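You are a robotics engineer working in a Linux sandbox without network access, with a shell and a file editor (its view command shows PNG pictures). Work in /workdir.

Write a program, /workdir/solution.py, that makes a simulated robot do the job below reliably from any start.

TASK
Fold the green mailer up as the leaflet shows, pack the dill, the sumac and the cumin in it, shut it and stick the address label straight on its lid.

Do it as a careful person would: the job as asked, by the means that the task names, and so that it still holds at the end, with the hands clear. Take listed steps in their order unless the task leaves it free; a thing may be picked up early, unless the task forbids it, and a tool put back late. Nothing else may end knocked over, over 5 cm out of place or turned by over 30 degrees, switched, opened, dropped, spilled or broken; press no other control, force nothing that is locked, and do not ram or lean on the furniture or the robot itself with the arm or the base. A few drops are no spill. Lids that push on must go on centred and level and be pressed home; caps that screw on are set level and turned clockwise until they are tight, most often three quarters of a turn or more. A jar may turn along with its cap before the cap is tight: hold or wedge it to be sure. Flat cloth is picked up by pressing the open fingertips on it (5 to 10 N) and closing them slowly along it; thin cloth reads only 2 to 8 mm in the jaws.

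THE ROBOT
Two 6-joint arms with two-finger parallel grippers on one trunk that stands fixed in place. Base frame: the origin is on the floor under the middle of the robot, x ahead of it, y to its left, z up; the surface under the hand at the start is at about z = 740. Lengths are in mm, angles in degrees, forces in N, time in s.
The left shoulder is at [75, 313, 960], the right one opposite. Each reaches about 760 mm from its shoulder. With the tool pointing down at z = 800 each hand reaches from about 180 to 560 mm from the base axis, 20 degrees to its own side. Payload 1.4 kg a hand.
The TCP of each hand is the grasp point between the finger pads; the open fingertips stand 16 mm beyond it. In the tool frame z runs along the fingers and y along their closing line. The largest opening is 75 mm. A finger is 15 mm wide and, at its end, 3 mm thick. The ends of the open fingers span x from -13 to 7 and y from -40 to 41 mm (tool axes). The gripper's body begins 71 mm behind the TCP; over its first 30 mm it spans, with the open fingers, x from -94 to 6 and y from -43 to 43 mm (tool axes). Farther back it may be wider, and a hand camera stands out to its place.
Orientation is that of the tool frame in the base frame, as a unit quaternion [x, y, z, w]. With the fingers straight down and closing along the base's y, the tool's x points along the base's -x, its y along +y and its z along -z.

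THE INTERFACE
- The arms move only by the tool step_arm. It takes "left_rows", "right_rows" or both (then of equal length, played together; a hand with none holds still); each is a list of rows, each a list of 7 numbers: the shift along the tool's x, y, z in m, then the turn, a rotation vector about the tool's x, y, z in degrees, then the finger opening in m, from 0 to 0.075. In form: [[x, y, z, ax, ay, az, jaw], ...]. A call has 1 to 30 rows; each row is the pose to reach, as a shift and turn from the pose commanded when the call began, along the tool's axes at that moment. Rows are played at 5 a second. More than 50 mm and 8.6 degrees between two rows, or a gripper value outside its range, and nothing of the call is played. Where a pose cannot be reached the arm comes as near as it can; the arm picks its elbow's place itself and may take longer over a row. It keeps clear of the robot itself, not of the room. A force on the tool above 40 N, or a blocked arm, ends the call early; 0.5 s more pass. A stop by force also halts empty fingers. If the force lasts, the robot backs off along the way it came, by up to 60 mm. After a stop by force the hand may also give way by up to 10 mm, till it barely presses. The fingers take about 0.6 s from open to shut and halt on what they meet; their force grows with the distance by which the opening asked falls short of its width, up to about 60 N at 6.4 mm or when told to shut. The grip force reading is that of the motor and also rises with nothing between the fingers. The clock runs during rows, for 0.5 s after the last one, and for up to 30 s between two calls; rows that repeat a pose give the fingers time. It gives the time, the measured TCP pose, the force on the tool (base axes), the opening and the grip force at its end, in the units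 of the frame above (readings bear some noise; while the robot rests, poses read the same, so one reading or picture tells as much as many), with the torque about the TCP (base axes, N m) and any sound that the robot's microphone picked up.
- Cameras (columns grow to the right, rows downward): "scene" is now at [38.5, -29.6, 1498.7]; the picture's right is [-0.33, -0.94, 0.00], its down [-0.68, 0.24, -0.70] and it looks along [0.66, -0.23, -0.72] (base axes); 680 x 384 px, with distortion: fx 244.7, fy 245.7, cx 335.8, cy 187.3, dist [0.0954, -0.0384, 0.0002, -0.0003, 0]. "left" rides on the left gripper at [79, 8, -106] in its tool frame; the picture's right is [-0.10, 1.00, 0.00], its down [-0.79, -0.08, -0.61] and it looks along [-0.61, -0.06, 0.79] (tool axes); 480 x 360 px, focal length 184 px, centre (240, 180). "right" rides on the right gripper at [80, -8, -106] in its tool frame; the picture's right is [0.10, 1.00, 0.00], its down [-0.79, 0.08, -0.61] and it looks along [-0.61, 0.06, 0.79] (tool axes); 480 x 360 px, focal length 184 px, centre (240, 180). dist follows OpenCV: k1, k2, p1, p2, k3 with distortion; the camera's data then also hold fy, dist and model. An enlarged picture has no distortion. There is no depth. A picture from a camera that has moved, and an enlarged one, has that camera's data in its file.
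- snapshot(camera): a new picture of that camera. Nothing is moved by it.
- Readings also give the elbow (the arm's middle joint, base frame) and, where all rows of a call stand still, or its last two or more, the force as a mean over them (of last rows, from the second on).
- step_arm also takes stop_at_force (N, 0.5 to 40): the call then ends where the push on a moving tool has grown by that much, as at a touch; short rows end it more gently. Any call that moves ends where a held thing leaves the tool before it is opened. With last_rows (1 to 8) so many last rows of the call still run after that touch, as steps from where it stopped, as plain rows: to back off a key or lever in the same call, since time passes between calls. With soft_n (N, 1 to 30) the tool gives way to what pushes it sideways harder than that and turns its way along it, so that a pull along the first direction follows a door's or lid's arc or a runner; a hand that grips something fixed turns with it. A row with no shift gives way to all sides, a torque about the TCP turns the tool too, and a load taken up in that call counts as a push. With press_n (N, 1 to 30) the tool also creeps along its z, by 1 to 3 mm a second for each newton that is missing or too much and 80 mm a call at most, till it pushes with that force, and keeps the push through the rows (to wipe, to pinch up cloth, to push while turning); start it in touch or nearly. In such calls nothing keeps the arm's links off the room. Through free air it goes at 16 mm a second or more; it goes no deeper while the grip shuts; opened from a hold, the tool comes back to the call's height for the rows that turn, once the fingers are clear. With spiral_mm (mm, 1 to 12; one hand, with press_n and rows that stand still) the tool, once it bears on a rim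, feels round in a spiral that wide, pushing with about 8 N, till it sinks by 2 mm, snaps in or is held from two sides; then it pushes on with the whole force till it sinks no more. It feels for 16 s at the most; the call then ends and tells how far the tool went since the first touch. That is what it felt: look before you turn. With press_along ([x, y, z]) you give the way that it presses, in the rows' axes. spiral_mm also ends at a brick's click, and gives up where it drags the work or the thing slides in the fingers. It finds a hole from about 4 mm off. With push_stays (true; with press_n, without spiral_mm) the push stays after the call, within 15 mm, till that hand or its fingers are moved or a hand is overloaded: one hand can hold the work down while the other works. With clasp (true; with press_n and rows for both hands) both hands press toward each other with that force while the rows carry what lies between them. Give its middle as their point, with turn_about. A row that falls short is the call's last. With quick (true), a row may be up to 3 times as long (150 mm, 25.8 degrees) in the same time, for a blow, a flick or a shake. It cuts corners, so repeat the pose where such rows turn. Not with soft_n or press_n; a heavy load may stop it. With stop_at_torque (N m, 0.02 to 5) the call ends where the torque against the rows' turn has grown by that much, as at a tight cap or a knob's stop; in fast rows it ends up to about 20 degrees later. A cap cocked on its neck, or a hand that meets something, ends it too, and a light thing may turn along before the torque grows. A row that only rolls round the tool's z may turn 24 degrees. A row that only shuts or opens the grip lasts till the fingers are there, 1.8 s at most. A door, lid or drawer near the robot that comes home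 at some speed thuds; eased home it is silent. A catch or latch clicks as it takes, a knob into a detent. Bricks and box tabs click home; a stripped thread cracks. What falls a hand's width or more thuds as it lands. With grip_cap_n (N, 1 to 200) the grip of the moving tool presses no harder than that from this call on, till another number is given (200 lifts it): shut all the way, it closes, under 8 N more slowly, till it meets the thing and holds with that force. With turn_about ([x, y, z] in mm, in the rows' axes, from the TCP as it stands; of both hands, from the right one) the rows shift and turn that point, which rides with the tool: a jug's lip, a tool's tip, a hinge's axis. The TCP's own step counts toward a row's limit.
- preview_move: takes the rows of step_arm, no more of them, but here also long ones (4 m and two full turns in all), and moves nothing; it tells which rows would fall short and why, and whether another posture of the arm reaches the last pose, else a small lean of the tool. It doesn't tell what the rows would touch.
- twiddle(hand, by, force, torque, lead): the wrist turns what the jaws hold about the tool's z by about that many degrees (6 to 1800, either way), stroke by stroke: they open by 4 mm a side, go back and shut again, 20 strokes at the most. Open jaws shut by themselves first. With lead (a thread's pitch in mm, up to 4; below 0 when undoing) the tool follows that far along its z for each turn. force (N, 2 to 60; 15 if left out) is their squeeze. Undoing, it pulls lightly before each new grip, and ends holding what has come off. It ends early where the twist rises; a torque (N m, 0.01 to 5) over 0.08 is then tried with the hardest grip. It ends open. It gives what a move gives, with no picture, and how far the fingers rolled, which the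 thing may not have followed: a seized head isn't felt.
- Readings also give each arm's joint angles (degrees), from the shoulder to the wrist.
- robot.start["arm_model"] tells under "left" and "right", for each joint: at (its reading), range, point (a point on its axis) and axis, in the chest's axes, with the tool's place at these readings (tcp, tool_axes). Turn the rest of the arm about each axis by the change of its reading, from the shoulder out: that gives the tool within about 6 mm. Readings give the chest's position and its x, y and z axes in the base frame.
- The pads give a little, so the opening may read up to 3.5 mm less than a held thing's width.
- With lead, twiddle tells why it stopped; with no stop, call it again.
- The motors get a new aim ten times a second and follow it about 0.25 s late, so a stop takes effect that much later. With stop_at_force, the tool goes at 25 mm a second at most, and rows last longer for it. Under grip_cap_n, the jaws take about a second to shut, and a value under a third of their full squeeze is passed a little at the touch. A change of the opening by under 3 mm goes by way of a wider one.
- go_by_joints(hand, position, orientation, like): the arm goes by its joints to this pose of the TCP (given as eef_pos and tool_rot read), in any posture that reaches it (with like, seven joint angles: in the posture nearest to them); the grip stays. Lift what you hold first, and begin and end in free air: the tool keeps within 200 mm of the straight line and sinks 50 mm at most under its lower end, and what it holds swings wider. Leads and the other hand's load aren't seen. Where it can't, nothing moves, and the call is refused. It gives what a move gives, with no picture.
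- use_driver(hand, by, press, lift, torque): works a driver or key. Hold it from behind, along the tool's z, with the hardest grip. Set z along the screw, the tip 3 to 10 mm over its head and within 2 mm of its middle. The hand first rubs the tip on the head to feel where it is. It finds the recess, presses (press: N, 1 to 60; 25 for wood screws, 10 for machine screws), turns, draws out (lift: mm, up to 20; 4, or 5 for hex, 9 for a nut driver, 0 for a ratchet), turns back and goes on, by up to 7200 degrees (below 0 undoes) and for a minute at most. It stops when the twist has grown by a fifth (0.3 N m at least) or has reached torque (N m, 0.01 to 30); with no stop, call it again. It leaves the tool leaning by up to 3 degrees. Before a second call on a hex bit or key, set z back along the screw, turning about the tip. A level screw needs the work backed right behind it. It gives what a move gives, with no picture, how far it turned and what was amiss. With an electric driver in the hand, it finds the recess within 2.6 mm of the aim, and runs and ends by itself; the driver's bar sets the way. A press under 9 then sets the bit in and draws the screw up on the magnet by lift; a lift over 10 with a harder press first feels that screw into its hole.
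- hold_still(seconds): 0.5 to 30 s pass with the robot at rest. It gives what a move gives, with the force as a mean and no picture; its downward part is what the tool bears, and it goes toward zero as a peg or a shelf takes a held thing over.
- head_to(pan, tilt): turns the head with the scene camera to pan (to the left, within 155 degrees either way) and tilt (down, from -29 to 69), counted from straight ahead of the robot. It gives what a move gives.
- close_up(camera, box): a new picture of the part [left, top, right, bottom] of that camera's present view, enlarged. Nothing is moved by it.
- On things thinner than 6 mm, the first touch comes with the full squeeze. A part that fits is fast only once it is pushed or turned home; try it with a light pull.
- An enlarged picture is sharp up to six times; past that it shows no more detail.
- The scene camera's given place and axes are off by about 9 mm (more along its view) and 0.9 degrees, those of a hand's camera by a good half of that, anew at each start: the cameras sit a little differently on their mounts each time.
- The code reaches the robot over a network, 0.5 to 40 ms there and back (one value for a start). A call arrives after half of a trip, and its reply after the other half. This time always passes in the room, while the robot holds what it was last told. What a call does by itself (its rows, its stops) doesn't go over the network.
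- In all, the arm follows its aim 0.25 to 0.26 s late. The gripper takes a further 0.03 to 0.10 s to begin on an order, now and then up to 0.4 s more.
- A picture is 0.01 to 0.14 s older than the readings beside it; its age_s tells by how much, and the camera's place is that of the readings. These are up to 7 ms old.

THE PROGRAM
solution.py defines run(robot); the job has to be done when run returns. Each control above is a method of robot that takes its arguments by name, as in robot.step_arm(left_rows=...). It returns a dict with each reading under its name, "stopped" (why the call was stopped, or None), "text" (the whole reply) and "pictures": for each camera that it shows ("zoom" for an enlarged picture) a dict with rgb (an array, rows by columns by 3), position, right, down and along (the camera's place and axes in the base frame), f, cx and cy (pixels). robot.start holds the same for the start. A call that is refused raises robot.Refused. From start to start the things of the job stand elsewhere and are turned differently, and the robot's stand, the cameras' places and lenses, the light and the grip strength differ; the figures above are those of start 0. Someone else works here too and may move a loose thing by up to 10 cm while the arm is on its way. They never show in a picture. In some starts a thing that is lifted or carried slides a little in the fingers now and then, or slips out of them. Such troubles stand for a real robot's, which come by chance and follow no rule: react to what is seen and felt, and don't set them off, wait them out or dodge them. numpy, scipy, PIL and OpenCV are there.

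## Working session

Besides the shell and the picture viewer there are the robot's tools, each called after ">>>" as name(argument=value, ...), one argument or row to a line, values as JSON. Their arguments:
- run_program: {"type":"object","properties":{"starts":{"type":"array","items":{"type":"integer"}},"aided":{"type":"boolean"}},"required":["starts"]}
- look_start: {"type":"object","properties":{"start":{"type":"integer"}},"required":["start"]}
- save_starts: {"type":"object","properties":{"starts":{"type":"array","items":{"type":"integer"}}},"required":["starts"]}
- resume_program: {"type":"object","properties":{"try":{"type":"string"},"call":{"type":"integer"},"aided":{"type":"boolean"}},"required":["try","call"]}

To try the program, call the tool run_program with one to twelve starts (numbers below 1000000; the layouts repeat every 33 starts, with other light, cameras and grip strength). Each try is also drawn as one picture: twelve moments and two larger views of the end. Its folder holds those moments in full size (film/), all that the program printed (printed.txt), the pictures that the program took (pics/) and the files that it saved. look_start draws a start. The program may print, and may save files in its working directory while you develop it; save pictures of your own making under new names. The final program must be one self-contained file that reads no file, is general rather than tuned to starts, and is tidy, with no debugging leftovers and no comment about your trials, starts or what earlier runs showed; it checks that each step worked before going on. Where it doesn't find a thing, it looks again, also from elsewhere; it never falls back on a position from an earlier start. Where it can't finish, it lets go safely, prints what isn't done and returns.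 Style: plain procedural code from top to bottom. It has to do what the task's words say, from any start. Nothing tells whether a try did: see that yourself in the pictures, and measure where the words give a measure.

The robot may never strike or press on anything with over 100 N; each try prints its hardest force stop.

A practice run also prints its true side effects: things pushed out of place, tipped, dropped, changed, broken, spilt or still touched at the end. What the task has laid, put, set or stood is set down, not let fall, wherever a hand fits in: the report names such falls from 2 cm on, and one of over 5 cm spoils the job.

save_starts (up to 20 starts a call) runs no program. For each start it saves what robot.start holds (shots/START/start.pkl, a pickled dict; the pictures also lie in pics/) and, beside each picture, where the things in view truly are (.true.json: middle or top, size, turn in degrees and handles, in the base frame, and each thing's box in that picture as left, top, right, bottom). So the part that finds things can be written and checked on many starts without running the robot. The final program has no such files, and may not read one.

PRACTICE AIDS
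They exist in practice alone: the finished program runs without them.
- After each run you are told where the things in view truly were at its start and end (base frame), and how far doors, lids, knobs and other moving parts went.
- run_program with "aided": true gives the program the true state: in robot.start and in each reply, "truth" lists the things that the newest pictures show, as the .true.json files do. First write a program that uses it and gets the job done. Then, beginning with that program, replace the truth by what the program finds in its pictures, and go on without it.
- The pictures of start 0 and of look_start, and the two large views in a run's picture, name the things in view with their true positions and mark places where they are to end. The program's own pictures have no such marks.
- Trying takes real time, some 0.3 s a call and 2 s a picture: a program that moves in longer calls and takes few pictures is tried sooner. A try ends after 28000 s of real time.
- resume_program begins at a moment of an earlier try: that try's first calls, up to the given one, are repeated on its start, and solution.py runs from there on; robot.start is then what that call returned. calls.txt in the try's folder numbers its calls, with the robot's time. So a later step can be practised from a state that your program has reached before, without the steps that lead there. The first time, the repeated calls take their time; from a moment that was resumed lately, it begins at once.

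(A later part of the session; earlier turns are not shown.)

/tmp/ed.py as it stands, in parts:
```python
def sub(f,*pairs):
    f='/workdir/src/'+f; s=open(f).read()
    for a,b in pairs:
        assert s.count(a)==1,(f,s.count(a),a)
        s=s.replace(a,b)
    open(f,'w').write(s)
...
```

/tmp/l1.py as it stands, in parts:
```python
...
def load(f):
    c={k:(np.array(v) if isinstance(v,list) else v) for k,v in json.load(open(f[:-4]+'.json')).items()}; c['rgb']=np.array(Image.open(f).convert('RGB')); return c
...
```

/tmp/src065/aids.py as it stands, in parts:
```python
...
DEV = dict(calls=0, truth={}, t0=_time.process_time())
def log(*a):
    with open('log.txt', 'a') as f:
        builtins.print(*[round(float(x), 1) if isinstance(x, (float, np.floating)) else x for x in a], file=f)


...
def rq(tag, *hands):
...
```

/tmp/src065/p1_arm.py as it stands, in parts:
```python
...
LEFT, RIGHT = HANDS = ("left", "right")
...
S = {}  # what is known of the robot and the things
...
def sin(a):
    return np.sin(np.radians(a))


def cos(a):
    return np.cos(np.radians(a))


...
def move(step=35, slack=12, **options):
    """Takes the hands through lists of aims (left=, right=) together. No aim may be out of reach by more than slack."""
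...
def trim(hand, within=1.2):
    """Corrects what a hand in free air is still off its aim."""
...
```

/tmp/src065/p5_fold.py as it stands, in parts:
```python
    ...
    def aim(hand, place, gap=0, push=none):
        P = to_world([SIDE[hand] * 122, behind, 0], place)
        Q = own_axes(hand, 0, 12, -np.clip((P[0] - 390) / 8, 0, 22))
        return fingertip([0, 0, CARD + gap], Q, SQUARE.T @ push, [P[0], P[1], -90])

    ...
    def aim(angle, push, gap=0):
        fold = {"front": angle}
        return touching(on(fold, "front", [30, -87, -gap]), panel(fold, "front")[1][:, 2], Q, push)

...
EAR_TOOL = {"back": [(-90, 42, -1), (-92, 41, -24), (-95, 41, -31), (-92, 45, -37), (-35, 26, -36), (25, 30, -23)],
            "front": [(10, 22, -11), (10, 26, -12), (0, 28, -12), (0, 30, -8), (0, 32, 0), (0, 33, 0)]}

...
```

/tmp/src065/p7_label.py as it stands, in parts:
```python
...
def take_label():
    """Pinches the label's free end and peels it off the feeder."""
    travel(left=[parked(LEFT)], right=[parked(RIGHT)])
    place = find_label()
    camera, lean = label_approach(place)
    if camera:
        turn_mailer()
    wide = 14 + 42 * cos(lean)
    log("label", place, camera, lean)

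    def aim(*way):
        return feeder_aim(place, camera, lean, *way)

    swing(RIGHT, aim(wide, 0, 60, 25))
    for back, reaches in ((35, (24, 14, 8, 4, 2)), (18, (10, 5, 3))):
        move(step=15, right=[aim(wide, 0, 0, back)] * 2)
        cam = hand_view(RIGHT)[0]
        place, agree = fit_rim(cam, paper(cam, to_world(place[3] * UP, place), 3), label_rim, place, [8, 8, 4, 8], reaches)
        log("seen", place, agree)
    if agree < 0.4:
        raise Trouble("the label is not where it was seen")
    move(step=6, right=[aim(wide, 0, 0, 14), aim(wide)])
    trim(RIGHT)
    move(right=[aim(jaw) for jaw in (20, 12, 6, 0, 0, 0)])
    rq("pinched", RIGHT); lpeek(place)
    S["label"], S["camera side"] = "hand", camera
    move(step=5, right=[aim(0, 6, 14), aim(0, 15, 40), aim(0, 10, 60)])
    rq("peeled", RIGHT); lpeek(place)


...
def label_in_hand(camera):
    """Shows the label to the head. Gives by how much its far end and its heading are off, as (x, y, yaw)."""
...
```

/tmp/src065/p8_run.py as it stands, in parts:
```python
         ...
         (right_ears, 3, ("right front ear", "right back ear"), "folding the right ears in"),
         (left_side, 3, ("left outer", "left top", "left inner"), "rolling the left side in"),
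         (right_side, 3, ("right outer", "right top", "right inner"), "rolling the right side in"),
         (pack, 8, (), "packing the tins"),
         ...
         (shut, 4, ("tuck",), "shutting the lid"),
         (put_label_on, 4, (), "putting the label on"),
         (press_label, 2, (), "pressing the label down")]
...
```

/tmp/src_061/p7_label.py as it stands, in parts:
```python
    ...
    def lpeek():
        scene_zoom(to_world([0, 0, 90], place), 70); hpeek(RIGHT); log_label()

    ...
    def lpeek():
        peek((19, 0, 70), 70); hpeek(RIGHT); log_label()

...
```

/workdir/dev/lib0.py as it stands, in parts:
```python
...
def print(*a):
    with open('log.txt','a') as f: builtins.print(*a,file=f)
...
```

View /tmp/b.png

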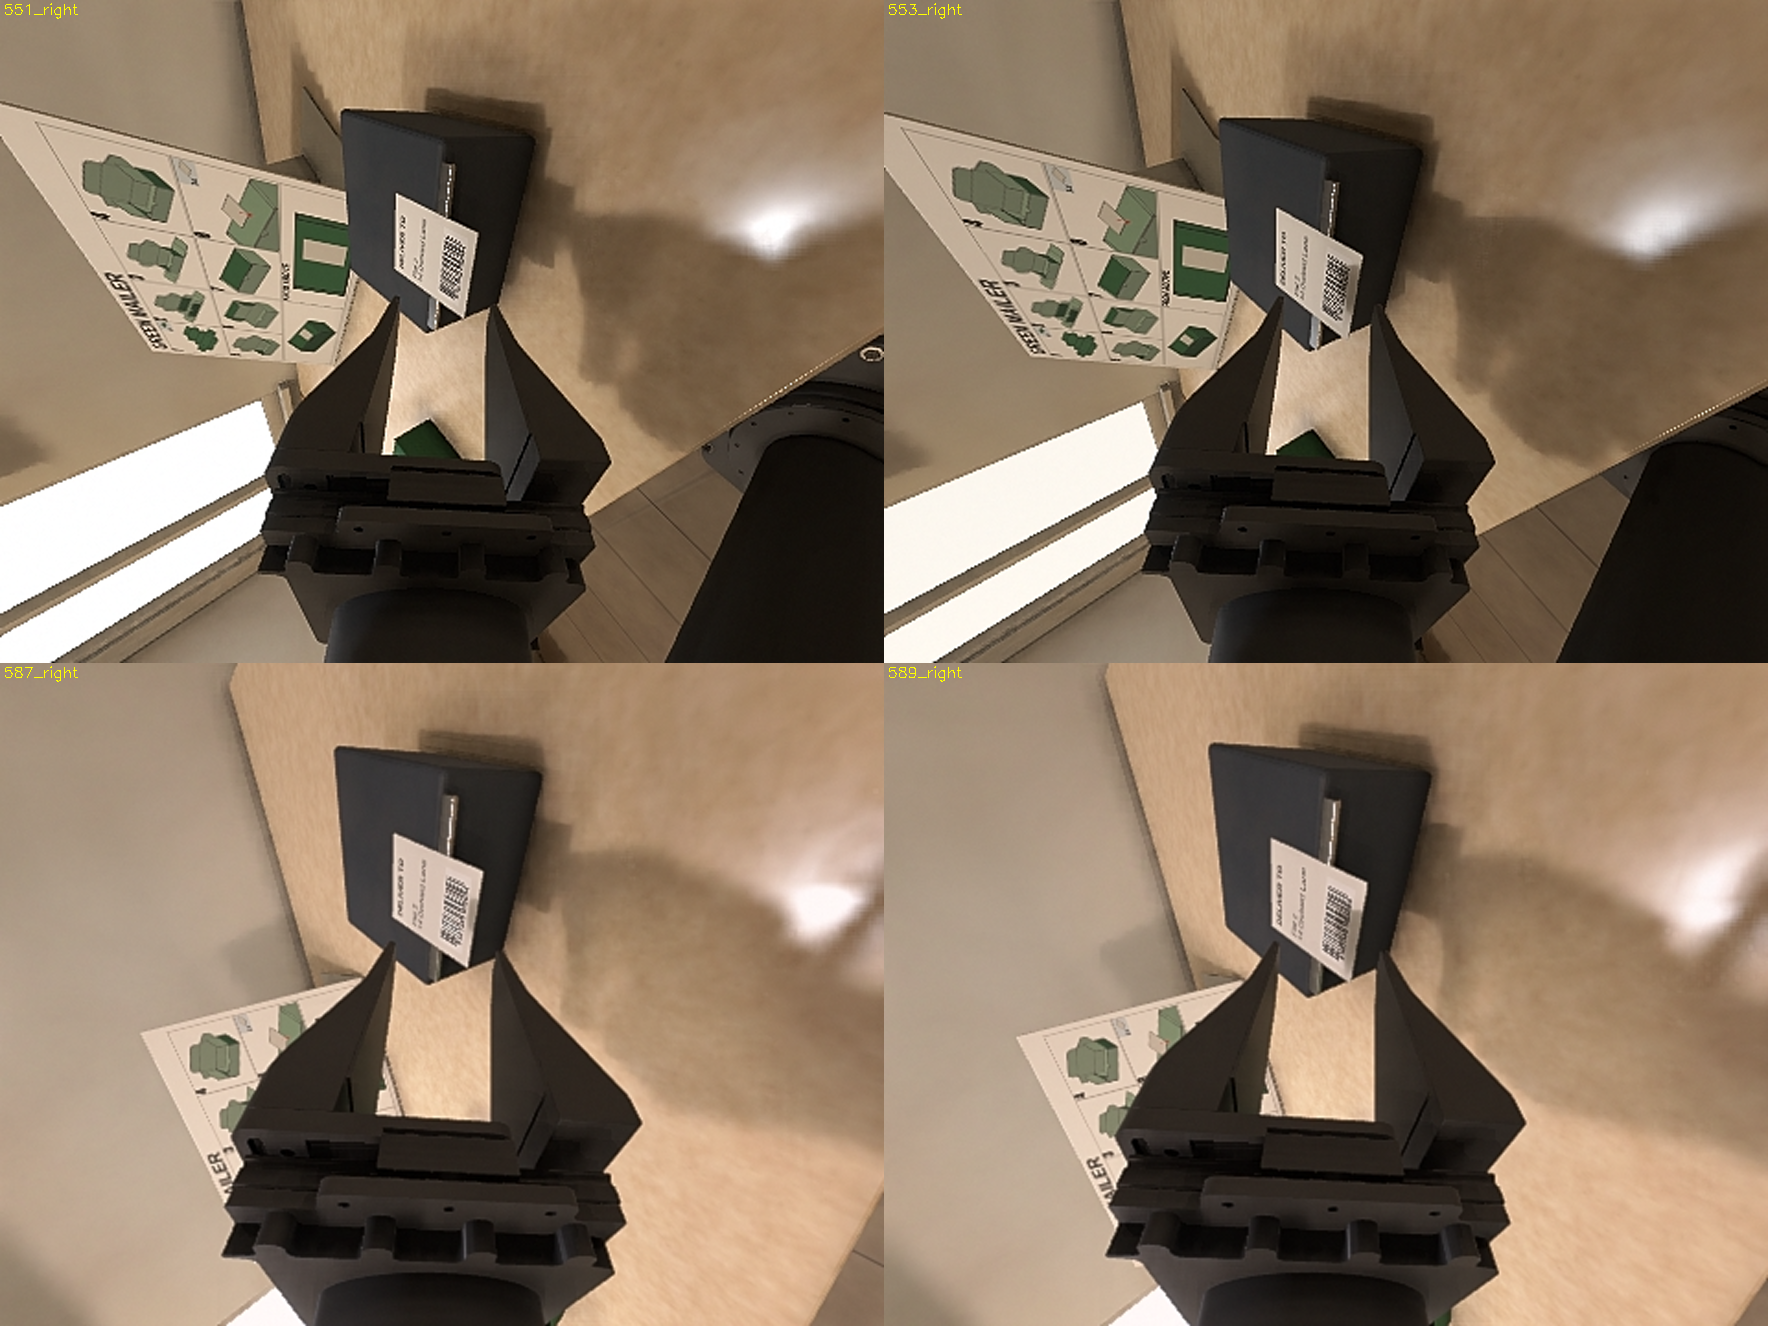

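```bash
cd /workdir && cat > /tmp/e.py <<'EOF'
exec(open('dev/ed.py').read())
sub('p5_fold.py',('"front": [(10, 22, -11), (10, 26, -12), (0, 28, -12), (0, 30, -8), (0, 32, 0), (0, 33, 0)]}','"front": [(10, 22, -12), (10, 28, -14), (0, 32, -14), (0, 36, -8), (0, 38, 0), (0, 38, 0)]}'))
sub('p8_run.py',('(left_side, 3,','(left_side, 5,'),('(right_side, 3,','(right_side, 4,'),('(put_label_on, 4,','(put_label_on, 5,'))
sub('p7_label.py',('''    move(step=6, right=[aim(wide, 0, 0, 14), aim(wide)])
    trim(RIGHT)
    move(right=[aim(jaw) for jaw in (20, 12, 6, 0, 0, 0)])
''','''    # The hand draws back as it closes, so that the lower finger lifts the label's end straight up and doesn't jam on it.
    deep = 11 * cos(lean) / sin(lean)
    move(step=6, right=[aim(wide, 0, 0, 14), aim(wide, 0, 0, -deep)])
    trim(RIGHT)
    rq("deep", RIGHT); lpeek(place)
    move(right=[aim(12 + 22 * t, 0, 0, -deep * t) for t in np.linspace(1, 0, 7)])
    trim(RIGHT)
    rq("raised", RIGHT); lpeek(place)
    move(right=[aim(jaw) for jaw in (6, 0, 0, 0)])
'''))
EOF
python3 /tmp/e.py; cat > src/x.py <<'EOF'
def x_label():
    take_label()
    log(label_in_hand(S["camera side"]))
    log('feeder', {k: (v['centre'], v.get('yaw')) for k, v in DEV['truth'].items() if 'feeder' in k or 'printer' in k})
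EOF
python3 dev/build.py survey,calibrate_arms,x_label; python3 - <<'EOF'
import pickle
L=pickle.load(open('/workdir/dev/layouts.pkl','rb'))
x=L[16] if not isinstance(L,dict) else L[16]
print(type(x), list(x)[:12] if isinstance(x,dict) else x)
EOF
```

```text
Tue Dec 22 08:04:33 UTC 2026
<class 'dict'> ['place', 'edge', 'T']
```

>>> run_program(
  starts=[49,52,61,41,53,82,85,38],
  aided=true,
)

```text
start 49: the program ran to its end; ended at 94 s after 83 calls; force stops 0; side effects: sp label is still touched; picture: runs/066_start49/film.png
truly, at the start (base frame, mm): green mailer middle [419.0, -71.0, 741.0], turned -68.0 degrees; dill middle [511.0, 259.0, 759.0], turned 58.0 degrees; green mailer inside top [423.0, -70.0, 743.0], turned -68.0 degrees; sumac middle [439.0, 304.0, 759.0], turned 58.0 degrees; cumin middle [367.0, 349.0, 759.0], turned 58.0 degrees; address label middle [433.0, -364.0, 815.0], turned -80.0 degrees; green mailer front wall middle [351.0, -98.0, 741.0], turned to 0.0 degrees (shut 90.0, open 0.0); green mailer right front ear middle [393.0, -200.0, 741.0], turned to -0.0 degrees (shut 90.0, open 0.0); green mailer left front ear middle [312.0, 4.0, 741.0], turned to -0.0 degrees (shut 90.0, open 0.0); green mailer right outer wall middle [463.0, -183.0, 741.0], turned to -0.0 degrees (shut 90.0, open 0.0); green mailer left outer wall middle [375.0, 40.0, 741.0], turned to -0.0 degrees (shut 90.0, open 0.0); green mailer right wall top middle [474.0, -211.0, 741.0], turned to -0.0 degrees (shut 90.0, open 0.0); green mailer back wall middle [487.0, -44.0, 741.0], turned to -0.0 degrees (shut 90.0, open 0.0); green mailer left wall top middle [364.0, 68.0, 741.0], turned to -0.0 degrees (shut 90.0, open 0.0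); green mailer right inner wall middle [485.0, -238.0, 741.0], turned to 0.0 degrees (shut 90.0, open 0.0); green mailer right back ear middle [526.0, -147.0, 741.0], turned to 0.0 degrees (shut 90.0, open 0.0)
truly, at the end (base frame, mm): green mailer middle [419.0, -71.0, 741.0], turned -68.0 degrees; dill middle [511.0, 259.0, 759.0], turned 58.0 degrees; green mailer inside top [423.0, -70.0, 743.0], turned -68.0 degrees; sumac middle [439.0, 304.0, 759.0], turned 58.0 degrees; cumin middle [367.0, 349.0, 759.0], turned 58.0 degrees; address label middle [434.0, -125.0, 849.0], turned -33.0 degrees; green mailer right front ear middle [393.0, -200.0, 741.0], turned to -0.0 degrees (shut 90.0, open 0.0); green mailer right outer wall middle [463.0, -183.0, 741.0], turned to -0.0 degrees (shut 90.0, open 0.0); green mailer front wall middle [351.0, -98.0, 741.0], turned to 0.0 degrees (shut 90.0, open 0.0); green mailer right wall top middle [474.0, -211.0, 741.0], turned to -0.0 degrees (shut 90.0, open 0.0); green mailer right back ear middle [526.0, -147.0, 741.0], turned to 0.0 degrees (shut 90.0, open 0.0); green mailer right inner wall middle [485.0, -238.0, 741.0], turned to 0.0 degrees (shut 90.0, open 0.0); green mailer back wall middle [487.0, -44.0, 741.0], turned to -0.0 degrees (shut 90.0, open 0.0); green mailer right lid wing middle [590.0, -112.0, 741.0], turned to 0.0 degrees (shut 90.0, open 0.0); green mailer left front ear middle [312.0, 4.0, 741.0], turned to -0.0 degrees (shut 90.0, open 0.0); green mailer lid middle [553.0, -18.0, 741.0], turned to -0.0 degrees (shut 90.0, open 0.0)
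truly, parts that move: green mailer front wall turns from 90 (shut) to 0 (open) degrees: 0 at the start, 0 to 0 on the way, 0 at the end; green mailer right front ear turns from 90 (shut) to 0 (open) degrees: -0 at the start, -0 to -0 on the way, -0 at the end; green mailer left front ear turns from 90 (shut) to 0 (open) degrees: -0 at the start, -0 to -0 on the way, -0 at the end; green mailer right outer wall turns from 90 (shut) to 0 (open) degrees: -0 at the start, -0 to -0 on the way, -0 at the end; green mailer left outer wall turns from 90 (shut) to 0 (open) degrees: -0 at the start, -0 to -0 on the way, -0 at the end; green mailer right wall top turns from 90 (shut) to 0 (open) degrees: -0 at the start, -0 to -0 on the way, -0 at the end; green mailer back wall turns from 90 (shut) to 0 (open) degrees: -0 at the start, -0 to -0 on the way, -0 at the end; green mailer left wall top turns from 90 (shut) to 0 (open) degrees: -0 at the start, -0 to -0 on the way, -0 at the end
The mailer is folded, packed, shut and labelled.

start 52: the program ran to its end; ended at 98 s after 87 calls; force stops 0; side effects: sp label is still touched; picture: runs/066_start52/film.png
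truly, at the start (base frame, mm): green mailer middle [365.0, -44.0, 741.0], turned -89.0 degrees; dill middle [336.0, 478.0, 759.0], turned -147.0 degrees; green mailer inside top [369.0, -44.0, 743.0], turned -89.0 degrees; sumac middle [382.0, 407.0, 759.0], turned -147.0 degrees; cumin middle [428.0, 335.0, 759.0], turned -147.0 degrees; address label middle [399.0, -329.0, 815.0], turned -109.0 degrees; white parcel board middle [382.0, 407.0, 744.0], turned -147.0 degrees; green mailer front wall middle [293.0, -44.0, 741.0], turned to 0.0 degrees (shut 90.0, open 0.0); green mailer left inner wall middle [364.0, 135.0, 741.0], turned to -0.0 degrees (shut 90.0, open 0.0); green mailer right front ear middle [295.0, -154.0, 741.0], turned to -0.0 degrees (shut 90.0, open 0.0); green mailer left front ear middle [293.0, 66.0, 741.0], turned to -0.0 degrees (shut 90.0, open 0.0); green mailer left wall top middle [364.0, 106.0, 741.0], turned to -0.0 degrees (shut 90.0, open 0.0); green mailer right outer wall middle [367.0, -164.0, 741.0], turned to -0.0 degrees (shut 90.0, open 0.0); green mailer left outer wall middle [364.0, 76.0, 741.0], turned to -0.0 degrees (shut 90.0, open 0.0); green mailer right wall top middle [367.0, -193.0, 741.0], turned to -0.0 degrees (shut 90.0, open 0.0); green mailer back wall middle [439.0, -43.0, 741.0], turned to -0.0 degrees (shut 90.0, open 0.0)
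truly, at the end (base frame, mm): green mailer middle [365.0, -44.0, 741.0], turned -89.0 degrees; dill middle [336.0, 478.0, 759.0], turned -147.0 degrees; green mailer inside top [369.0, -44.0, 743.0], turned -89.0 degrees; sumac middle [382.0, 407.0, 759.0], turned -147.0 degrees; cumin middle [428.0, 335.0, 759.0], turned -147.0 degrees; address label middle [371.0, -103.0, 845.0], turned -30.0 degrees; green mailer right outer wall middle [367.0, -164.0, 741.0], turned to -0.0 degrees (shut 90.0, open 0.0); green mailer right wall top middle [367.0, -193.0, 741.0], turned to -0.0 degrees (shut 90.0, open 0.0); green mailer right front ear middle [295.0, -154.0, 741.0], turned to -0.0 degrees (shut 90.0, open 0.0); green mailer right back ear middle [438.0, -153.0, 741.0], turned to 0.0 degrees (shut 90.0, open 0.0); green mailer right inner wall middle [367.0, -222.0, 741.0], turned to 0.0 degrees (shut 90.0, open 0.0); green mailer front wall middle [293.0, -44.0, 741.0], turned to 0.0 degrees (shut 90.0, open 0.0); green mailer back wall middle [439.0, -43.0, 741.0], turned to -0.0 degrees (shut 90.0, open 0.0); green mailer right lid wing middle [511.0, -143.0, 741.0], turned to 0.0 degrees (shut 90.0, open 0.0); green mailer lid middle [510.0, -42.0, 741.0], turned to -0.0 degrees (shut 90.0, open 0.0); green mailer left front ear middle [293.0, 66.0, 741.0], turned to -0.0 degrees (shut 90.0, open 0.0)
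truly, parts that move: green mailer front wall turns from 90 (shut) to 0 (open) degrees: 0 at the start, 0 to 0 on the way, 0 at the end; green mailer left inner wall turns from 90 (shut) to 0 (open) degrees: -0 at the start, -0 to -0 on the way, -0 at the end; green mailer right front ear turns from 90 (shut) to 0 (open) degrees: -0 at the start, -0 to -0 on the way, -0 at the end; green mailer left front ear turns from 90 (shut) to 0 (open) degrees: -0 at the start, -0 to -0 on the way, -0 at the end; green mailer left wall top turns from 90 (shut) to 0 (open) degrees: -0 at the start, -0 to -0 on the way, -0 at the end; green mailer right outer wall turns from 90 (shut) to 0 (open) degrees: -0 at the start, -0 to -0 on the way, -0 at the end; green mailer left outer wall turns from 90 (shut) to 0 (open) degrees: -0 at the start, -0 to -0 on the way, -0 at the end; green mailer right wall top turns from 90 (shut) to 0 (open) degrees: -0 at the start, -0 to -0 on the way, -0 at the end
The mailer is folded, packed, shut and labelled.

start 61: the program ran to its end; ended at 101 s after 88 calls; force stops 0; side effects: sp label is still touched; picture: runs/066_start61/film.png
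truly, at the start (base frame, mm): green mailer middle [459.0, 6.0, 741.0], turned -76.0 degrees; dill middle [435.0, 444.0, 759.0], turned -163.0 degrees; green mailer inside top [463.0, 7.0, 743.0], turned -76.0 degrees; sumac middle [461.0, 363.0, 759.0], turned -163.0 degrees; cumin middle [486.0, 282.0, 759.0], turned -163.0 degrees; address label middle [432.0, -369.0, 815.0], turned -103.0 degrees; green mailer right front ear middle [416.0, -117.0, 741.0], turned to -0.0 degrees (shut 90.0, open 0.0); green mailer front wall middle [389.0, -11.0, 741.0], turned to 0.0 degrees (shut 90.0, open 0.0); white parcel board middle [461.0, 363.0, 744.0], turned -163.0 degrees; green mailer left inner wall middle [417.0, 180.0, 741.0], turned to -0.0 degrees (shut 90.0, open 0.0); green mailer left wall top middle [424.0, 152.0, 741.0], turned to -0.0 degrees (shut 90.0, open 0.0); green mailer right outer wall middle [488.0, -110.0, 741.0], turned to -0.0 degrees (shut 90.0, open 0.0); green mailer right wall top middle [495.0, -139.0, 741.0], turned to -0.0 degrees (shut 90.0, open 0.0); green mailer left front ear middle [364.0, 96.0, 741.0], turned to -0.0 degrees (shut 90.0, open 0.0); green mailer left outer wall middle [431.0, 123.0, 741.0], turned to -0.0 degrees (shut 90.0, open 0.0); green mailer right inner wall middle [502.0, -167.0, 741.0], turned to 0.0 degrees (shut 90.0, open 0.0)
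truly, at the end (base frame, mm): green mailer middle [459.0, 6.0, 741.0], turned -76.0 degrees; dill middle [435.0, 444.0, 759.0], turned -163.0 degrees; green mailer inside top [463.0, 7.0, 743.0], turned -76.0 degrees; sumac middle [461.0, 363.0, 759.0], turned -163.0 degrees; cumin middle [486.0, 282.0, 759.0], turned -163.0 degrees; address label middle [472.0, -49.0, 848.0], turned -29.0 degrees; green mailer right outer wall middle [488.0, -110.0, 741.0], turned to -0.0 degrees (shut 90.0, open 0.0); green mailer right front ear middle [416.0, -117.0, 741.0], turned to -0.0 degrees (shut 90.0, open 0.0); green mailer right wall top middle [495.0, -139.0, 741.0], turned to -0.0 degrees (shut 90.0, open 0.0); green mailer front wall middle [389.0, -11.0, 741.0], turned to 0.0 degrees (shut 90.0, open 0.0); green mailer right back ear middle [555.0, -83.0, 741.0], turned to 0.0 degrees (shut 90.0, open 0.0); green mailer right inner wall middle [502.0, -167.0, 741.0], turned to 0.0 degrees (shut 90.0, open 0.0); green mailer back wall middle [530.0, 24.0, 741.0], turned to -0.0 degrees (shut 90.0, open 0.0); green mailer right lid wing middle [624.0, -57.0, 741.0], turned to 0.0 degrees (shut 90.0, open 0.0); green mailer lid middle [600.0, 41.0, 741.0], turned to -0.0 degrees (shut 90.0, open 0.0); green mailer left front ear middle [364.0, 96.0, 741.0], turned to -0.0 degrees (shut 90.0, open 0.0)
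truly, parts that move: green mailer right front ear turns from 90 (shut) to 0 (open) degrees: -0 at the start, -0 to -0 on the way, -0 at the end; green mailer front wall turns from 90 (shut) to 0 (open) degrees: 0 at the start, 0 to 0 on the way, 0 at the end; green mailer left inner wall turns from 90 (shut) to 0 (open) degrees: -0 at the start, -0 to -0 on the way, -0 at the end; green mailer left wall top turns from 90 (shut) to 0 (open) degrees: -0 at the start, -0 to -0 on the way, -0 at the end; green mailer right outer wall turns from 90 (shut) to 0 (open) degrees: -0 at the start, -0 to -0 on the way, -0 at the end; green mailer right wall top turns from 90 (shut) to 0 (open) degrees: -0 at the start, -0 to -0 on the way, -0 at the end; green mailer left front ear turns from 90 (shut) to 0 (open) degrees: -0 at the start, -0 to -0 on the way, -0 at the end; green mailer left outer wall turns from 90 (shut) to 0 (open) degrees: -0 at the start, -0 to -0 on the way, -0 at the end
The mailer is folded, packed, shut and labelled.

start 41: the program ran to its end; ended at 100 s after 87 calls; force stops 0; side effects: sp label is still touched; picture: runs/066_start41/film.png
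truly, at the start (base frame, mm): green mailer middle [390.0, 27.0, 741.0], turned -102.0 degrees; dill middle [483.0, 314.0, 759.0], turned 19.0 degrees; green mailer inside top [394.0, 26.0, 743.0], turned -102.0 degrees; sumac middle [456.0, 395.0, 759.0], turned 19.0 degrees; cumin middle [429.0, 475.0, 759.0], turned 19.0 degrees; address label middle [384.0, -281.0, 815.0], turned -103.0 degrees; green mailer right front ear middle [297.0, -65.0, 741.0], turned to -0.0 degrees (shut 90.0, open 0.0); green mailer front wall middle [319.0, 42.0, 741.0], turned to 0.0 degrees (shut 90.0, open 0.0); green mailer right outer wall middle [365.0, -90.0, 741.0], turned to -0.0 degrees (shut 90.0, open 0.0); green mailer left inner wall middle [428.0, 202.0, 741.0], turned to -0.0 degrees (shut 90.0, open 0.0); green mailer left front ear middle [344.0, 149.0, 741.0], turned to -0.0 degrees (shut 90.0, open 0.0); green mailer left wall top middle [422.0, 173.0, 741.0], turned to -0.0 degrees (shut 90.0, open 0.0); green mailer right wall top middle [358.0, -120.0, 741.0], turned to -0.0 degrees (shut 90.0, open 0.0); green mailer left outer wall middle [416.0, 144.0, 741.0], turned to -0.0 degrees (shut 90.0, open 0.0); green mailer right inner wall middle [352.0, -148.0, 741.0], turned to 0.0 degrees (shut 90.0, open 0.0); white parcel board middle [456.0, 395.0, 744.0], turned 19.0 degrees
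truly, at the end (base frame, mm): green mailer middle [390.0, 27.0, 741.0], turned -102.0 degrees; dill middle [483.0, 314.0, 759.0], turned 19.0 degrees; green mailer inside top [394.0, 26.0, 743.0], turned -102.0 degrees; sumac middle [456.0, 395.0, 759.0], turned 19.0 degrees; cumin middle [429.0, 475.0, 759.0], turned 19.0 degrees; address label middle [381.0, -30.0, 845.0], turned -43.0 degrees; green mailer right outer wall middle [365.0, -90.0, 741.0], turned to -0.0 degrees (shut 90.0, open 0.0); green mailer right front ear middle [297.0, -65.0, 741.0], turned to -0.0 degrees (shut 90.0, open 0.0); green mailer right wall top middle [358.0, -120.0, 741.0], turned to -0.0 degrees (shut 90.0, open 0.0); green mailer right back ear middle [437.0, -96.0, 741.0], turned to 0.0 degrees (shut 90.0, open 0.0); green mailer right inner wall middle [352.0, -148.0, 741.0], turned to 0.0 degrees (shut 90.0, open 0.0); green mailer front wall middle [319.0, 42.0, 741.0], turned to 0.0 degrees (shut 90.0, open 0.0); green mailer back wall middle [462.0, 11.0, 741.0], turned to -0.0 degrees (shut 90.0, open 0.0); green mailer right lid wing middle [510.0, -103.0, 741.0], turned to 0.0 degrees (shut 90.0, open 0.0); green mailer lid middle [531.0, -4.0, 741.0], turned to -0.0 degrees (shut 90.0, open 0.0); green mailer left front ear middle [344.0, 149.0, 741.0], turned to -0.0 degrees (shut 90.0, open 0.0)
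truly, parts that move: green mailer right front ear turns from 90 (shut) to 0 (open) degrees: -0 at the start, -0 to -0 on the way, -0 at the end; green mailer front wall turns from 90 (shut) to 0 (open) degrees: 0 at the start, 0 to 0 on the way, 0 at the end; green mailer right outer wall turns from 90 (shut) to 0 (open) degrees: -0 at the start, -0 to -0 on the way, -0 at the end; green mailer left inner wall turns from 90 (shut) to 0 (open) degrees: -0 at the start, -0 to -0 on the way, -0 at the end; green mailer left front ear turns from 90 (shut) to 0 (open) degrees: -0 at the start, -0 to -0 on the way, -0 at the end; green mailer left wall top turns from 90 (shut) to 0 (open) degrees: -0 at the start, -0 to -0 on the way, -0 at the end; green mailer right wall top turns from 90 (shut) to 0 (open) degrees: -0 at the start, -0 to -0 on the way, -0 at the end; green mailer left outer wall turns from 90 (shut) to 0 (open) degrees: -0 at the start, -0 to -0 on the way, -0 at the end
The mailer is folded, packed, shut and labelled.

start 53: the program ran to its end; ended at 100 s after 88 calls; force stops 0; side effects: sp label is still touched; picture: runs/066_start53/film.png
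truly, at the start (base frame, mm): green mailer middle [469.0, 16.0, 741.0], turned -126.0 degrees; dill middle [785.0, 366.0, 759.0], turned 109.0 degrees; green mailer inside top [472.0, 14.0, 743.0], turned -126.0 degrees; sumac middle [705.0, 337.0, 759.0], turned 109.0 degrees; cumin middle [624.0, 309.0, 759.0], turned 109.0 degrees; address label middle [450.0, -345.0, 815.0], turned -93.0 degrees; green mailer right inner wall middle [364.0, -129.0, 741.0], turned to 0.0 degrees (shut 90.0, open 0.0); green mailer right wall top middle [381.0, -105.0, 741.0], turned to -0.0 degrees (shut 90.0, open 0.0); green mailer right front ear middle [347.0, -31.0, 741.0], turned to -0.0 degrees (shut 90.0, open 0.0); green mailer right outer wall middle [399.0, -81.0, 741.0], turned to -0.0 degrees (shut 90.0, open 0.0); green mailer right back ear middle [463.0, -115.0, 741.0], turned to 0.0 degrees (shut 90.0, open 0.0); green mailer front wall middle [410.0, 59.0, 741.0], turned to 0.0 degrees (shut 90.0, open 0.0); green mailer right lid wing middle [527.0, -150.0, 741.0], turned to 0.0 degrees (shut 90.0, open 0.0); green mailer back wall middle [528.0, -27.0, 741.0], turned to -0.0 degrees (shut 90.0, open 0.0); green mailer lid middle [586.0, -69.0, 741.0], turned to -0.0 degrees (shut 90.0, open 0.0); label feeder middle [498.0, -348.0, 777.0], turned -93.0 degrees
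truly, at the end (base frame, mm): green mailer middle [469.0, 16.0, 741.0], turned -126.0 degrees; dill middle [785.0, 366.0, 759.0], turned 109.0 degrees; green mailer inside top [472.0, 14.0, 743.0], turned -126.0 degrees; sumac middle [705.0, 337.0, 759.0], turned 109.0 degrees; cumin middle [624.0, 309.0, 759.0], turned 109.0 degrees; address label middle [437.0, -33.0, 846.0], turned -66.0 degrees; green mailer right outer wall middle [399.0, -81.0, 741.0], turned to -0.0 degrees (shut 90.0, open 0.0); green mailer right front ear middle [347.0, -31.0, 741.0], turned to -0.0 degrees (shut 90.0, open 0.0); green mailer right wall top middle [381.0, -105.0, 741.0], turned to -0.0 degrees (shut 90.0, open 0.0); green mailer right back ear middle [463.0, -115.0, 741.0], turned to 0.0 degrees (shut 90.0, open 0.0); green mailer right inner wall middle [364.0, -129.0, 741.0], turned to 0.0 degrees (shut 90.0, open 0.0); green mailer front wall middle [410.0, 59.0, 741.0], turned to 0.0 degrees (shut 90.0, open 0.0); green mailer back wall middle [528.0, -27.0, 741.0], turned to -0.0 degrees (shut 90.0, open 0.0); green mailer right lid wing middle [527.0, -150.0, 741.0], turned to 0.0 degrees (shut 90.0, open 0.0); green mailer lid middle [586.0, -69.0, 741.0], turned to -0.0 degrees (shut 90.0, open 0.0); green mailer left front ear middle [476.0, 147.0, 741.0], turned to -0.0 degrees (shut 90.0, open 0.0)
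truly, parts that move: green mailer right inner wall turns from 90 (shut) to 0 (open) degrees: 0 at the start, 0 to 0 on the way, 0 at the end; green mailer right wall top turns from 90 (shut) to 0 (open) degrees: -0 at the start, -0 to -0 on the way, -0 at the end; green mailer right front ear turns from 90 (shut) to 0 (open) degrees: -0 at the start, -0 to -0 on the way, -0 at the end; green mailer right outer wall turns from 90 (shut) to 0 (open) degrees: -0 at the start, -0 to -0 on the way, -0 at the end; green mailer right back ear turns from 90 (shut) to 0 (open) degrees: 0 at the start, 0 to 0 on the way, 0 at the end; green mailer front wall turns from 90 (shut) to 0 (open) degrees: 0 at the start, 0 to 0 on the way, 0 at the end; green mailer right lid wing turns from 90 (shut) to 0 (open) degrees: 0 at the start, 0 to 0 on the way, 0 at the end; green mailer back wall turns from 90 (shut) to 0 (open) degrees: -0 at the start, -0 to -0 on the way, -0 at the end
The mailer is folded, packed, shut and labelled.

start 82: the program ran to its end; ended at 95 s after 84 calls; force stops 0; side effects: sp label is still touched; picture: runs/066_start82/film.png
truly, at the start (base frame, mm): green mailer middle [419.0, -71.0, 741.0], turned -68.0 degrees; dill middle [511.0, 259.0, 759.0], turned 58.0 degrees; green mailer inside top [423.0, -70.0, 743.0], turned -68.0 degrees; sumac middle [439.0, 304.0, 759.0], turned 58.0 degrees; cumin middle [367.0, 349.0, 759.0], turned 58.0 degrees; address label middle [433.0, -364.0, 815.0], turned -80.0 degrees; green mailer front wall middle [351.0, -98.0, 741.0], turned to 0.0 degrees (shut 90.0, open 0.0); green mailer left front ear middle [312.0, 4.0, 741.0], turned to -0.0 degrees (shut 90.0, open 0.0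); green mailer right front ear middle [393.0, -200.0, 741.0], turned to -0.0 degrees (shut 90.0, open 0.0); green mailer left outer wall middle [375.0, 40.0, 741.0], turned to -0.0 degrees (shut 90.0, open 0.0); green mailer right outer wall middle [463.0, -183.0, 741.0], turned to -0.0 degrees (shut 90.0, open 0.0); green mailer back wall middle [487.0, -44.0, 741.0], turned to -0.0 degrees (shut 90.0, open 0.0); green mailer left wall top middle [364.0, 68.0, 741.0], turned to -0.0 degrees (shut 90.0, open 0.0); green mailer right wall top middle [474.0, -211.0, 741.0], turned to -0.0 degrees (shut 90.0, open 0.0); green mailer left inner wall middle [353.0, 95.0, 741.0], turned to -0.0 degrees (shut 90.0, open 0.0); green mailer left back ear middle [445.0, 57.0, 741.0], turned to 0.0 degrees (shut 90.0, open 0.0)
truly, at the end (base frame, mm): green mailer middle [419.0, -71.0, 741.0], turned -68.0 degrees; dill middle [511.0, 259.0, 759.0], turned 58.0 degrees; green mailer inside top [423.0, -70.0, 743.0], turned -68.0 degrees; sumac middle [439.0, 304.0, 759.0], turned 58.0 degrees; cumin middle [367.0, 349.0, 759.0], turned 58.0 degrees; address label middle [435.0, -121.0, 849.0], turned -34.0 degrees; green mailer right front ear middle [393.0, -200.0, 741.0], turned to -0.0 degrees (shut 90.0, open 0.0); green mailer right outer wall middle [463.0, -183.0, 741.0], turned to -0.0 degrees (shut 90.0, open 0.0); green mailer front wall middle [351.0, -98.0, 741.0], turned to 0.0 degrees (shut 90.0, open 0.0); green mailer right wall top middle [474.0, -211.0, 741.0], turned to -0.0 degrees (shut 90.0, open 0.0); green mailer right back ear middle [526.0, -147.0, 741.0], turned to 0.0 degrees (shut 90.0, open 0.0); green mailer right inner wall middle [485.0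, -238.0, 741.0], turned to 0.0 degrees (shut 90.0, open 0.0); green mailer back wall middle [487.0, -44.0, 741.0], turned to -0.0 degrees (shut 90.0, open 0.0); green mailer right lid wing middle [590.0, -112.0, 741.0], turned to 0.0 degrees (shut 90.0, open 0.0); green mailer left front ear middle [312.0, 4.0, 741.0], turned to -0.0 degrees (shut 90.0, open 0.0); green mailer lid middle [553.0, -18.0, 741.0], turned to -0.0 degrees (shut 90.0, open 0.0)
truly, parts that move: green mailer front wall turns from 90 (shut) to 0 (open) degrees: 0 at the start, 0 to 0 on the way, 0 at the end; green mailer left front ear turns from 90 (shut) to 0 (open) degrees: -0 at the start, -0 to -0 on the way, -0 at the end; green mailer right front ear turns from 90 (shut) to 0 (open) degrees: -0 at the start, -0 to -0 on the way, -0 at the end; green mailer left outer wall turns from 90 (shut) to 0 (open) degrees: -0 at the start, -0 to -0 on the way, -0 at the end; green mailer right outer wall turns from 90 (shut) to 0 (open) degrees: -0 at the start, -0 to -0 on the way, -0 at the end; green mailer back wall turns from 90 (shut) to 0 (open) degrees: -0 at the start, -0 to -0 on the way, -0 at the end; green mailer left wall top turns from 90 (shut) to 0 (open) degrees: -0 at the start, -0 to -0 on the way, -0 at the end; green mailer right wall top turns from 90 (shut) to 0 (open) degrees: -0 at the start, -0 to -0 on the way, -0 at the end
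The mailer is folded, packed, shut and labelled.

start 85: the program ran to its end; ended at 102 s after 87 calls; force stops 0; side effects: sp label is still touched; picture: runs/066_start85/film.png
truly, at the start (base frame, mm): green mailer middle [365.0, -44.0, 741.0], turned -89.0 degrees; dill middle [336.0, 478.0, 759.0], turned -147.0 degrees; green mailer inside top [369.0, -44.0, 743.0], turned -89.0 degrees; sumac middle [382.0, 406.0, 759.0], turned -147.0 degrees; cumin middle [429.0, 335.0, 759.0], turned -147.0 degrees; address label middle [399.0, -329.0, 815.0], turned -109.0 degrees; green mailer front wall middle [293.0, -44.0, 741.0], turned to 0.0 degrees (shut 90.0, open 0.0); green mailer right front ear middle [295.0, -154.0, 741.0], turned to -0.0 degrees (shut 90.0, open 0.0); green mailer left front ear middle [293.0, 65.0, 741.0], turned to -0.0 degrees (shut 90.0, open 0.0); green mailer right outer wall middle [367.0, -164.0, 741.0], turned to -0.0 degrees (shut 90.0, open 0.0); green mailer left outer wall middle [364.0, 76.0, 741.0], turned to -0.0 degrees (shut 90.0, open 0.0); green mailer right wall top middle [367.0, -194.0, 741.0], turned to -0.0 degrees (shut 90.0, open 0.0); green mailer back wall middle [439.0, -43.0, 741.0], turned to -0.0 degrees (shut 90.0, open 0.0); green mailer right inner wall middle [367.0, -223.0, 741.0], turned to 0.0 degrees (shut 90.0, open 0.0); green mailer left wall top middle [364.0, 106.0, 741.0], turned to -0.0 degrees (shut 90.0, open 0.0); green mailer right back ear middle [438.0, -153.0, 741.0], turned to 0.0 degrees (shut 90.0, open 0.0)
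truly, at the end (base frame, mm): green mailer middle [365.0, -44.0, 741.0], turned -89.0 degrees; dill middle [336.0, 478.0, 759.0], turned -147.0 degrees; green mailer inside top [369.0, -44.0, 743.0], turned -89.0 degrees; sumac middle [382.0, 406.0, 759.0], turned -147.0 degrees; cumin middle [429.0, 335.0, 759.0], turned -147.0 degrees; address label middle [369.0, -103.0, 845.0], turned -29.0 degrees; green mailer right outer wall middle [367.0, -164.0, 741.0], turned to -0.0 degrees (shut 90.0, open 0.0); green mailer right wall top middle [367.0, -194.0, 741.0], turned to -0.0 degrees (shut 90.0, open 0.0); green mailer right front ear middle [295.0, -154.0, 741.0], turned to -0.0 degrees (shut 90.0, open 0.0); green mailer right back ear middle [438.0, -153.0, 741.0], turned to 0.0 degrees (shut 90.0, open 0.0); green mailer right inner wall middle [367.0, -223.0, 741.0], turned to 0.0 degrees (shut 90.0, open 0.0); green mailer front wall middle [293.0, -44.0, 741.0], turned to 0.0 degrees (shut 90.0, open 0.0); green mailer back wall middle [439.0, -43.0, 741.0], turned to -0.0 degrees (shut 90.0, open 0.0); green mailer right lid wing middle [511.0, -143.0, 741.0], turned to 0.0 degrees (shut 90.0, open 0.0); green mailer lid middle [510.0, -42.0, 741.0], turned to -0.0 degrees (shut 90.0, open 0.0); green mailer left front ear middle [293.0, 65.0, 741.0], turned to -0.0 degrees (shut 90.0, open 0.0)
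truly, parts that move: green mailer front wall turns from 90 (shut) to 0 (open) degrees: 0 at the start, 0 to 0 on the way, 0 at the end; green mailer right front ear turns from 90 (shut) to 0 (open) degrees: -0 at the start, -0 to -0 on the way, -0 at the end; green mailer left front ear turns from 90 (shut) to 0 (open) degrees: -0 at the start, -0 to -0 on the way, -0 at the end; green mailer right outer wall turns from 90 (shut) to 0 (open) degrees: -0 at the start, -0 to -0 on the way, -0 at the end; green mailer left outer wall turns from 90 (shut) to 0 (open) degrees: -0 at the start, -0 to -0 on the way, -0 at the end; green mailer right wall top turns from 90 (shut) to 0 (open) degrees: -0 at the start, -0 to -0 on the way, -0 at the end; green mailer back wall turns from 90 (shut) to 0 (open) degrees: -0 at the start, -0 to -0 on the way, -0 at the end; green mailer right inner wall turns from 90 (shut) to 0 (open) degrees: 0 at the start, 0 to 0 on the way, 0 at the end
The mailer is folded, packed, shut and labelled.

start 38: the program ran to its end; ended at 97 s after 85 calls; force stops 0; side effects: sp label is still touched; picture: runs/066_start38/film.png
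truly, at the start (base frame, mm): green mailer middle [457.0, -37.0, 741.0], turned -120.0 degrees; dill middle [524.0, 291.0, 759.0], turned -60.0 degrees; green mailer inside top [460.0, -39.0, 743.0], turned -120.0 degrees; sumac middle [598.0, 333.0, 759.0], turned -60.0 degrees; cumin middle [672.0, 375.0, 759.0], turned -60.0 degrees; address label middle [561.0, -326.0, 815.0], turned -113.0 degrees; green mailer right inner wall middle [366.0, -191.0, 741.0], turned to 0.0 degrees (shut 90.0, open 0.0); green mailer right wall top middle [381.0, -166.0, 741.0], turned to -0.0 degrees (shut 90.0, open 0.0); label feeder middle [606.0, -345.0, 777.0], turned -113.0 degrees; green mailer right outer wall middle [396.0, -140.0, 741.0], turned to -0.0 degrees (shut 90.0, open 0.0); green mailer right back ear middle [463.0, -167.0, 741.0], turned to 0.0 degrees (shut 90.0, open 0.0); green mailer right lid wing middle [530.0, -197.0, 741.0], turned to 0.0 degrees (shut 90.0, open 0.0); green mailer right front ear middle [339.0, -95.0, 741.0], turned to -0.0 degrees (shut 90.0, open 0.0); white parcel board middle [598.0, 333.0, 744.0], turned -60.0 degrees
truly, at the end (base frame, mm): green mailer middle [457.0, -37.0, 741.0], turned -120.0 degrees; dill middle [524.0, 291.0, 759.0], turned -60.0 degrees; green mailer inside top [460.0, -39.0, 743.0], turned -120.0 degrees; sumac middle [598.0, 333.0, 759.0], turned -60.0 degrees; cumin middle [672.0, 375.0, 759.0], turned -60.0 degrees; address label middle [428.0, -86.0, 849.0], turned -61.0 degrees; green mailer right outer wall middle [396.0, -140.0, 741.0], turned to -0.0 degrees (shut 90.0, open 0.0); green mailer right front ear middle [339.0, -95.0, 741.0], turned to -0.0 degrees (shut 90.0, open 0.0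); green mailer right wall top middle [381.0, -166.0, 741.0], turned to -0.0 degrees (shut 90.0, open 0.0); green mailer right back ear middle [463.0, -167.0, 741.0], turned to 0.0 degrees (shut 90.0, open 0.0); green mailer right inner wall middle [366.0, -191.0, 741.0], turned to 0.0 degrees (shut 90.0, open 0.0); green mailer front wall middle [394.0, 0.0, 741.0], turned to 0.0 degrees (shut 90.0, open 0.0); green mailer back wall middle [520.0, -73.0, 741.0], turned to -0.0 degrees (shut 90.0, open 0.0); green mailer right lid wing middle [530.0, -197.0, 741.0], turned to 0.0 degrees (shut 90.0, open 0.0); green mailer lid middle [581.0, -109.0, 741.0], turned to -0.0 degrees (shut 90.0, open 0.0); green mailer left front ear middle [450.0, 94.0, 741.0], turned to -0.0 degrees (shut 90.0, open 0.0)
truly, parts that move: green mailer right inner wall turns from 90 (shut) to 0 (open) degrees: 0 at the start, 0 to 0 on the way, 0 at the end; green mailer right wall top turns from 90 (shut) to 0 (open) degrees: -0 at the start, -0 to -0 on the way, -0 at the end; green mailer right outer wall turns from 90 (shut) to 0 (open) degrees: -0 at the start, -0 to -0 on the way, -0 at the end; green mailer right back ear turns from 90 (shut) to 0 (open) degrees: 0 at the start, 0 to 0 on the way, 0 at the end; green mailer right lid wing turns from 90 (shut) to 0 (open) degrees: 0 at the start, 0 to 0 on the way, 0 at the end; green mailer right front ear turns from 90 (shut) to 0 (open) degrees: -0 at the start, -0 to -0 on the way, -0 at the end; green mailer front wall turns from 90 (shut) to 0 (open) degrees: 0 at the start, 0 to 0 on the way, 0 at the end; green mailer left front ear turns from 90 (shut) to 0 (open) degrees: -0 at the start, -0 to -0 on the way, -0 at the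 end
The mailer is folded, packed, shut and labelled.
```

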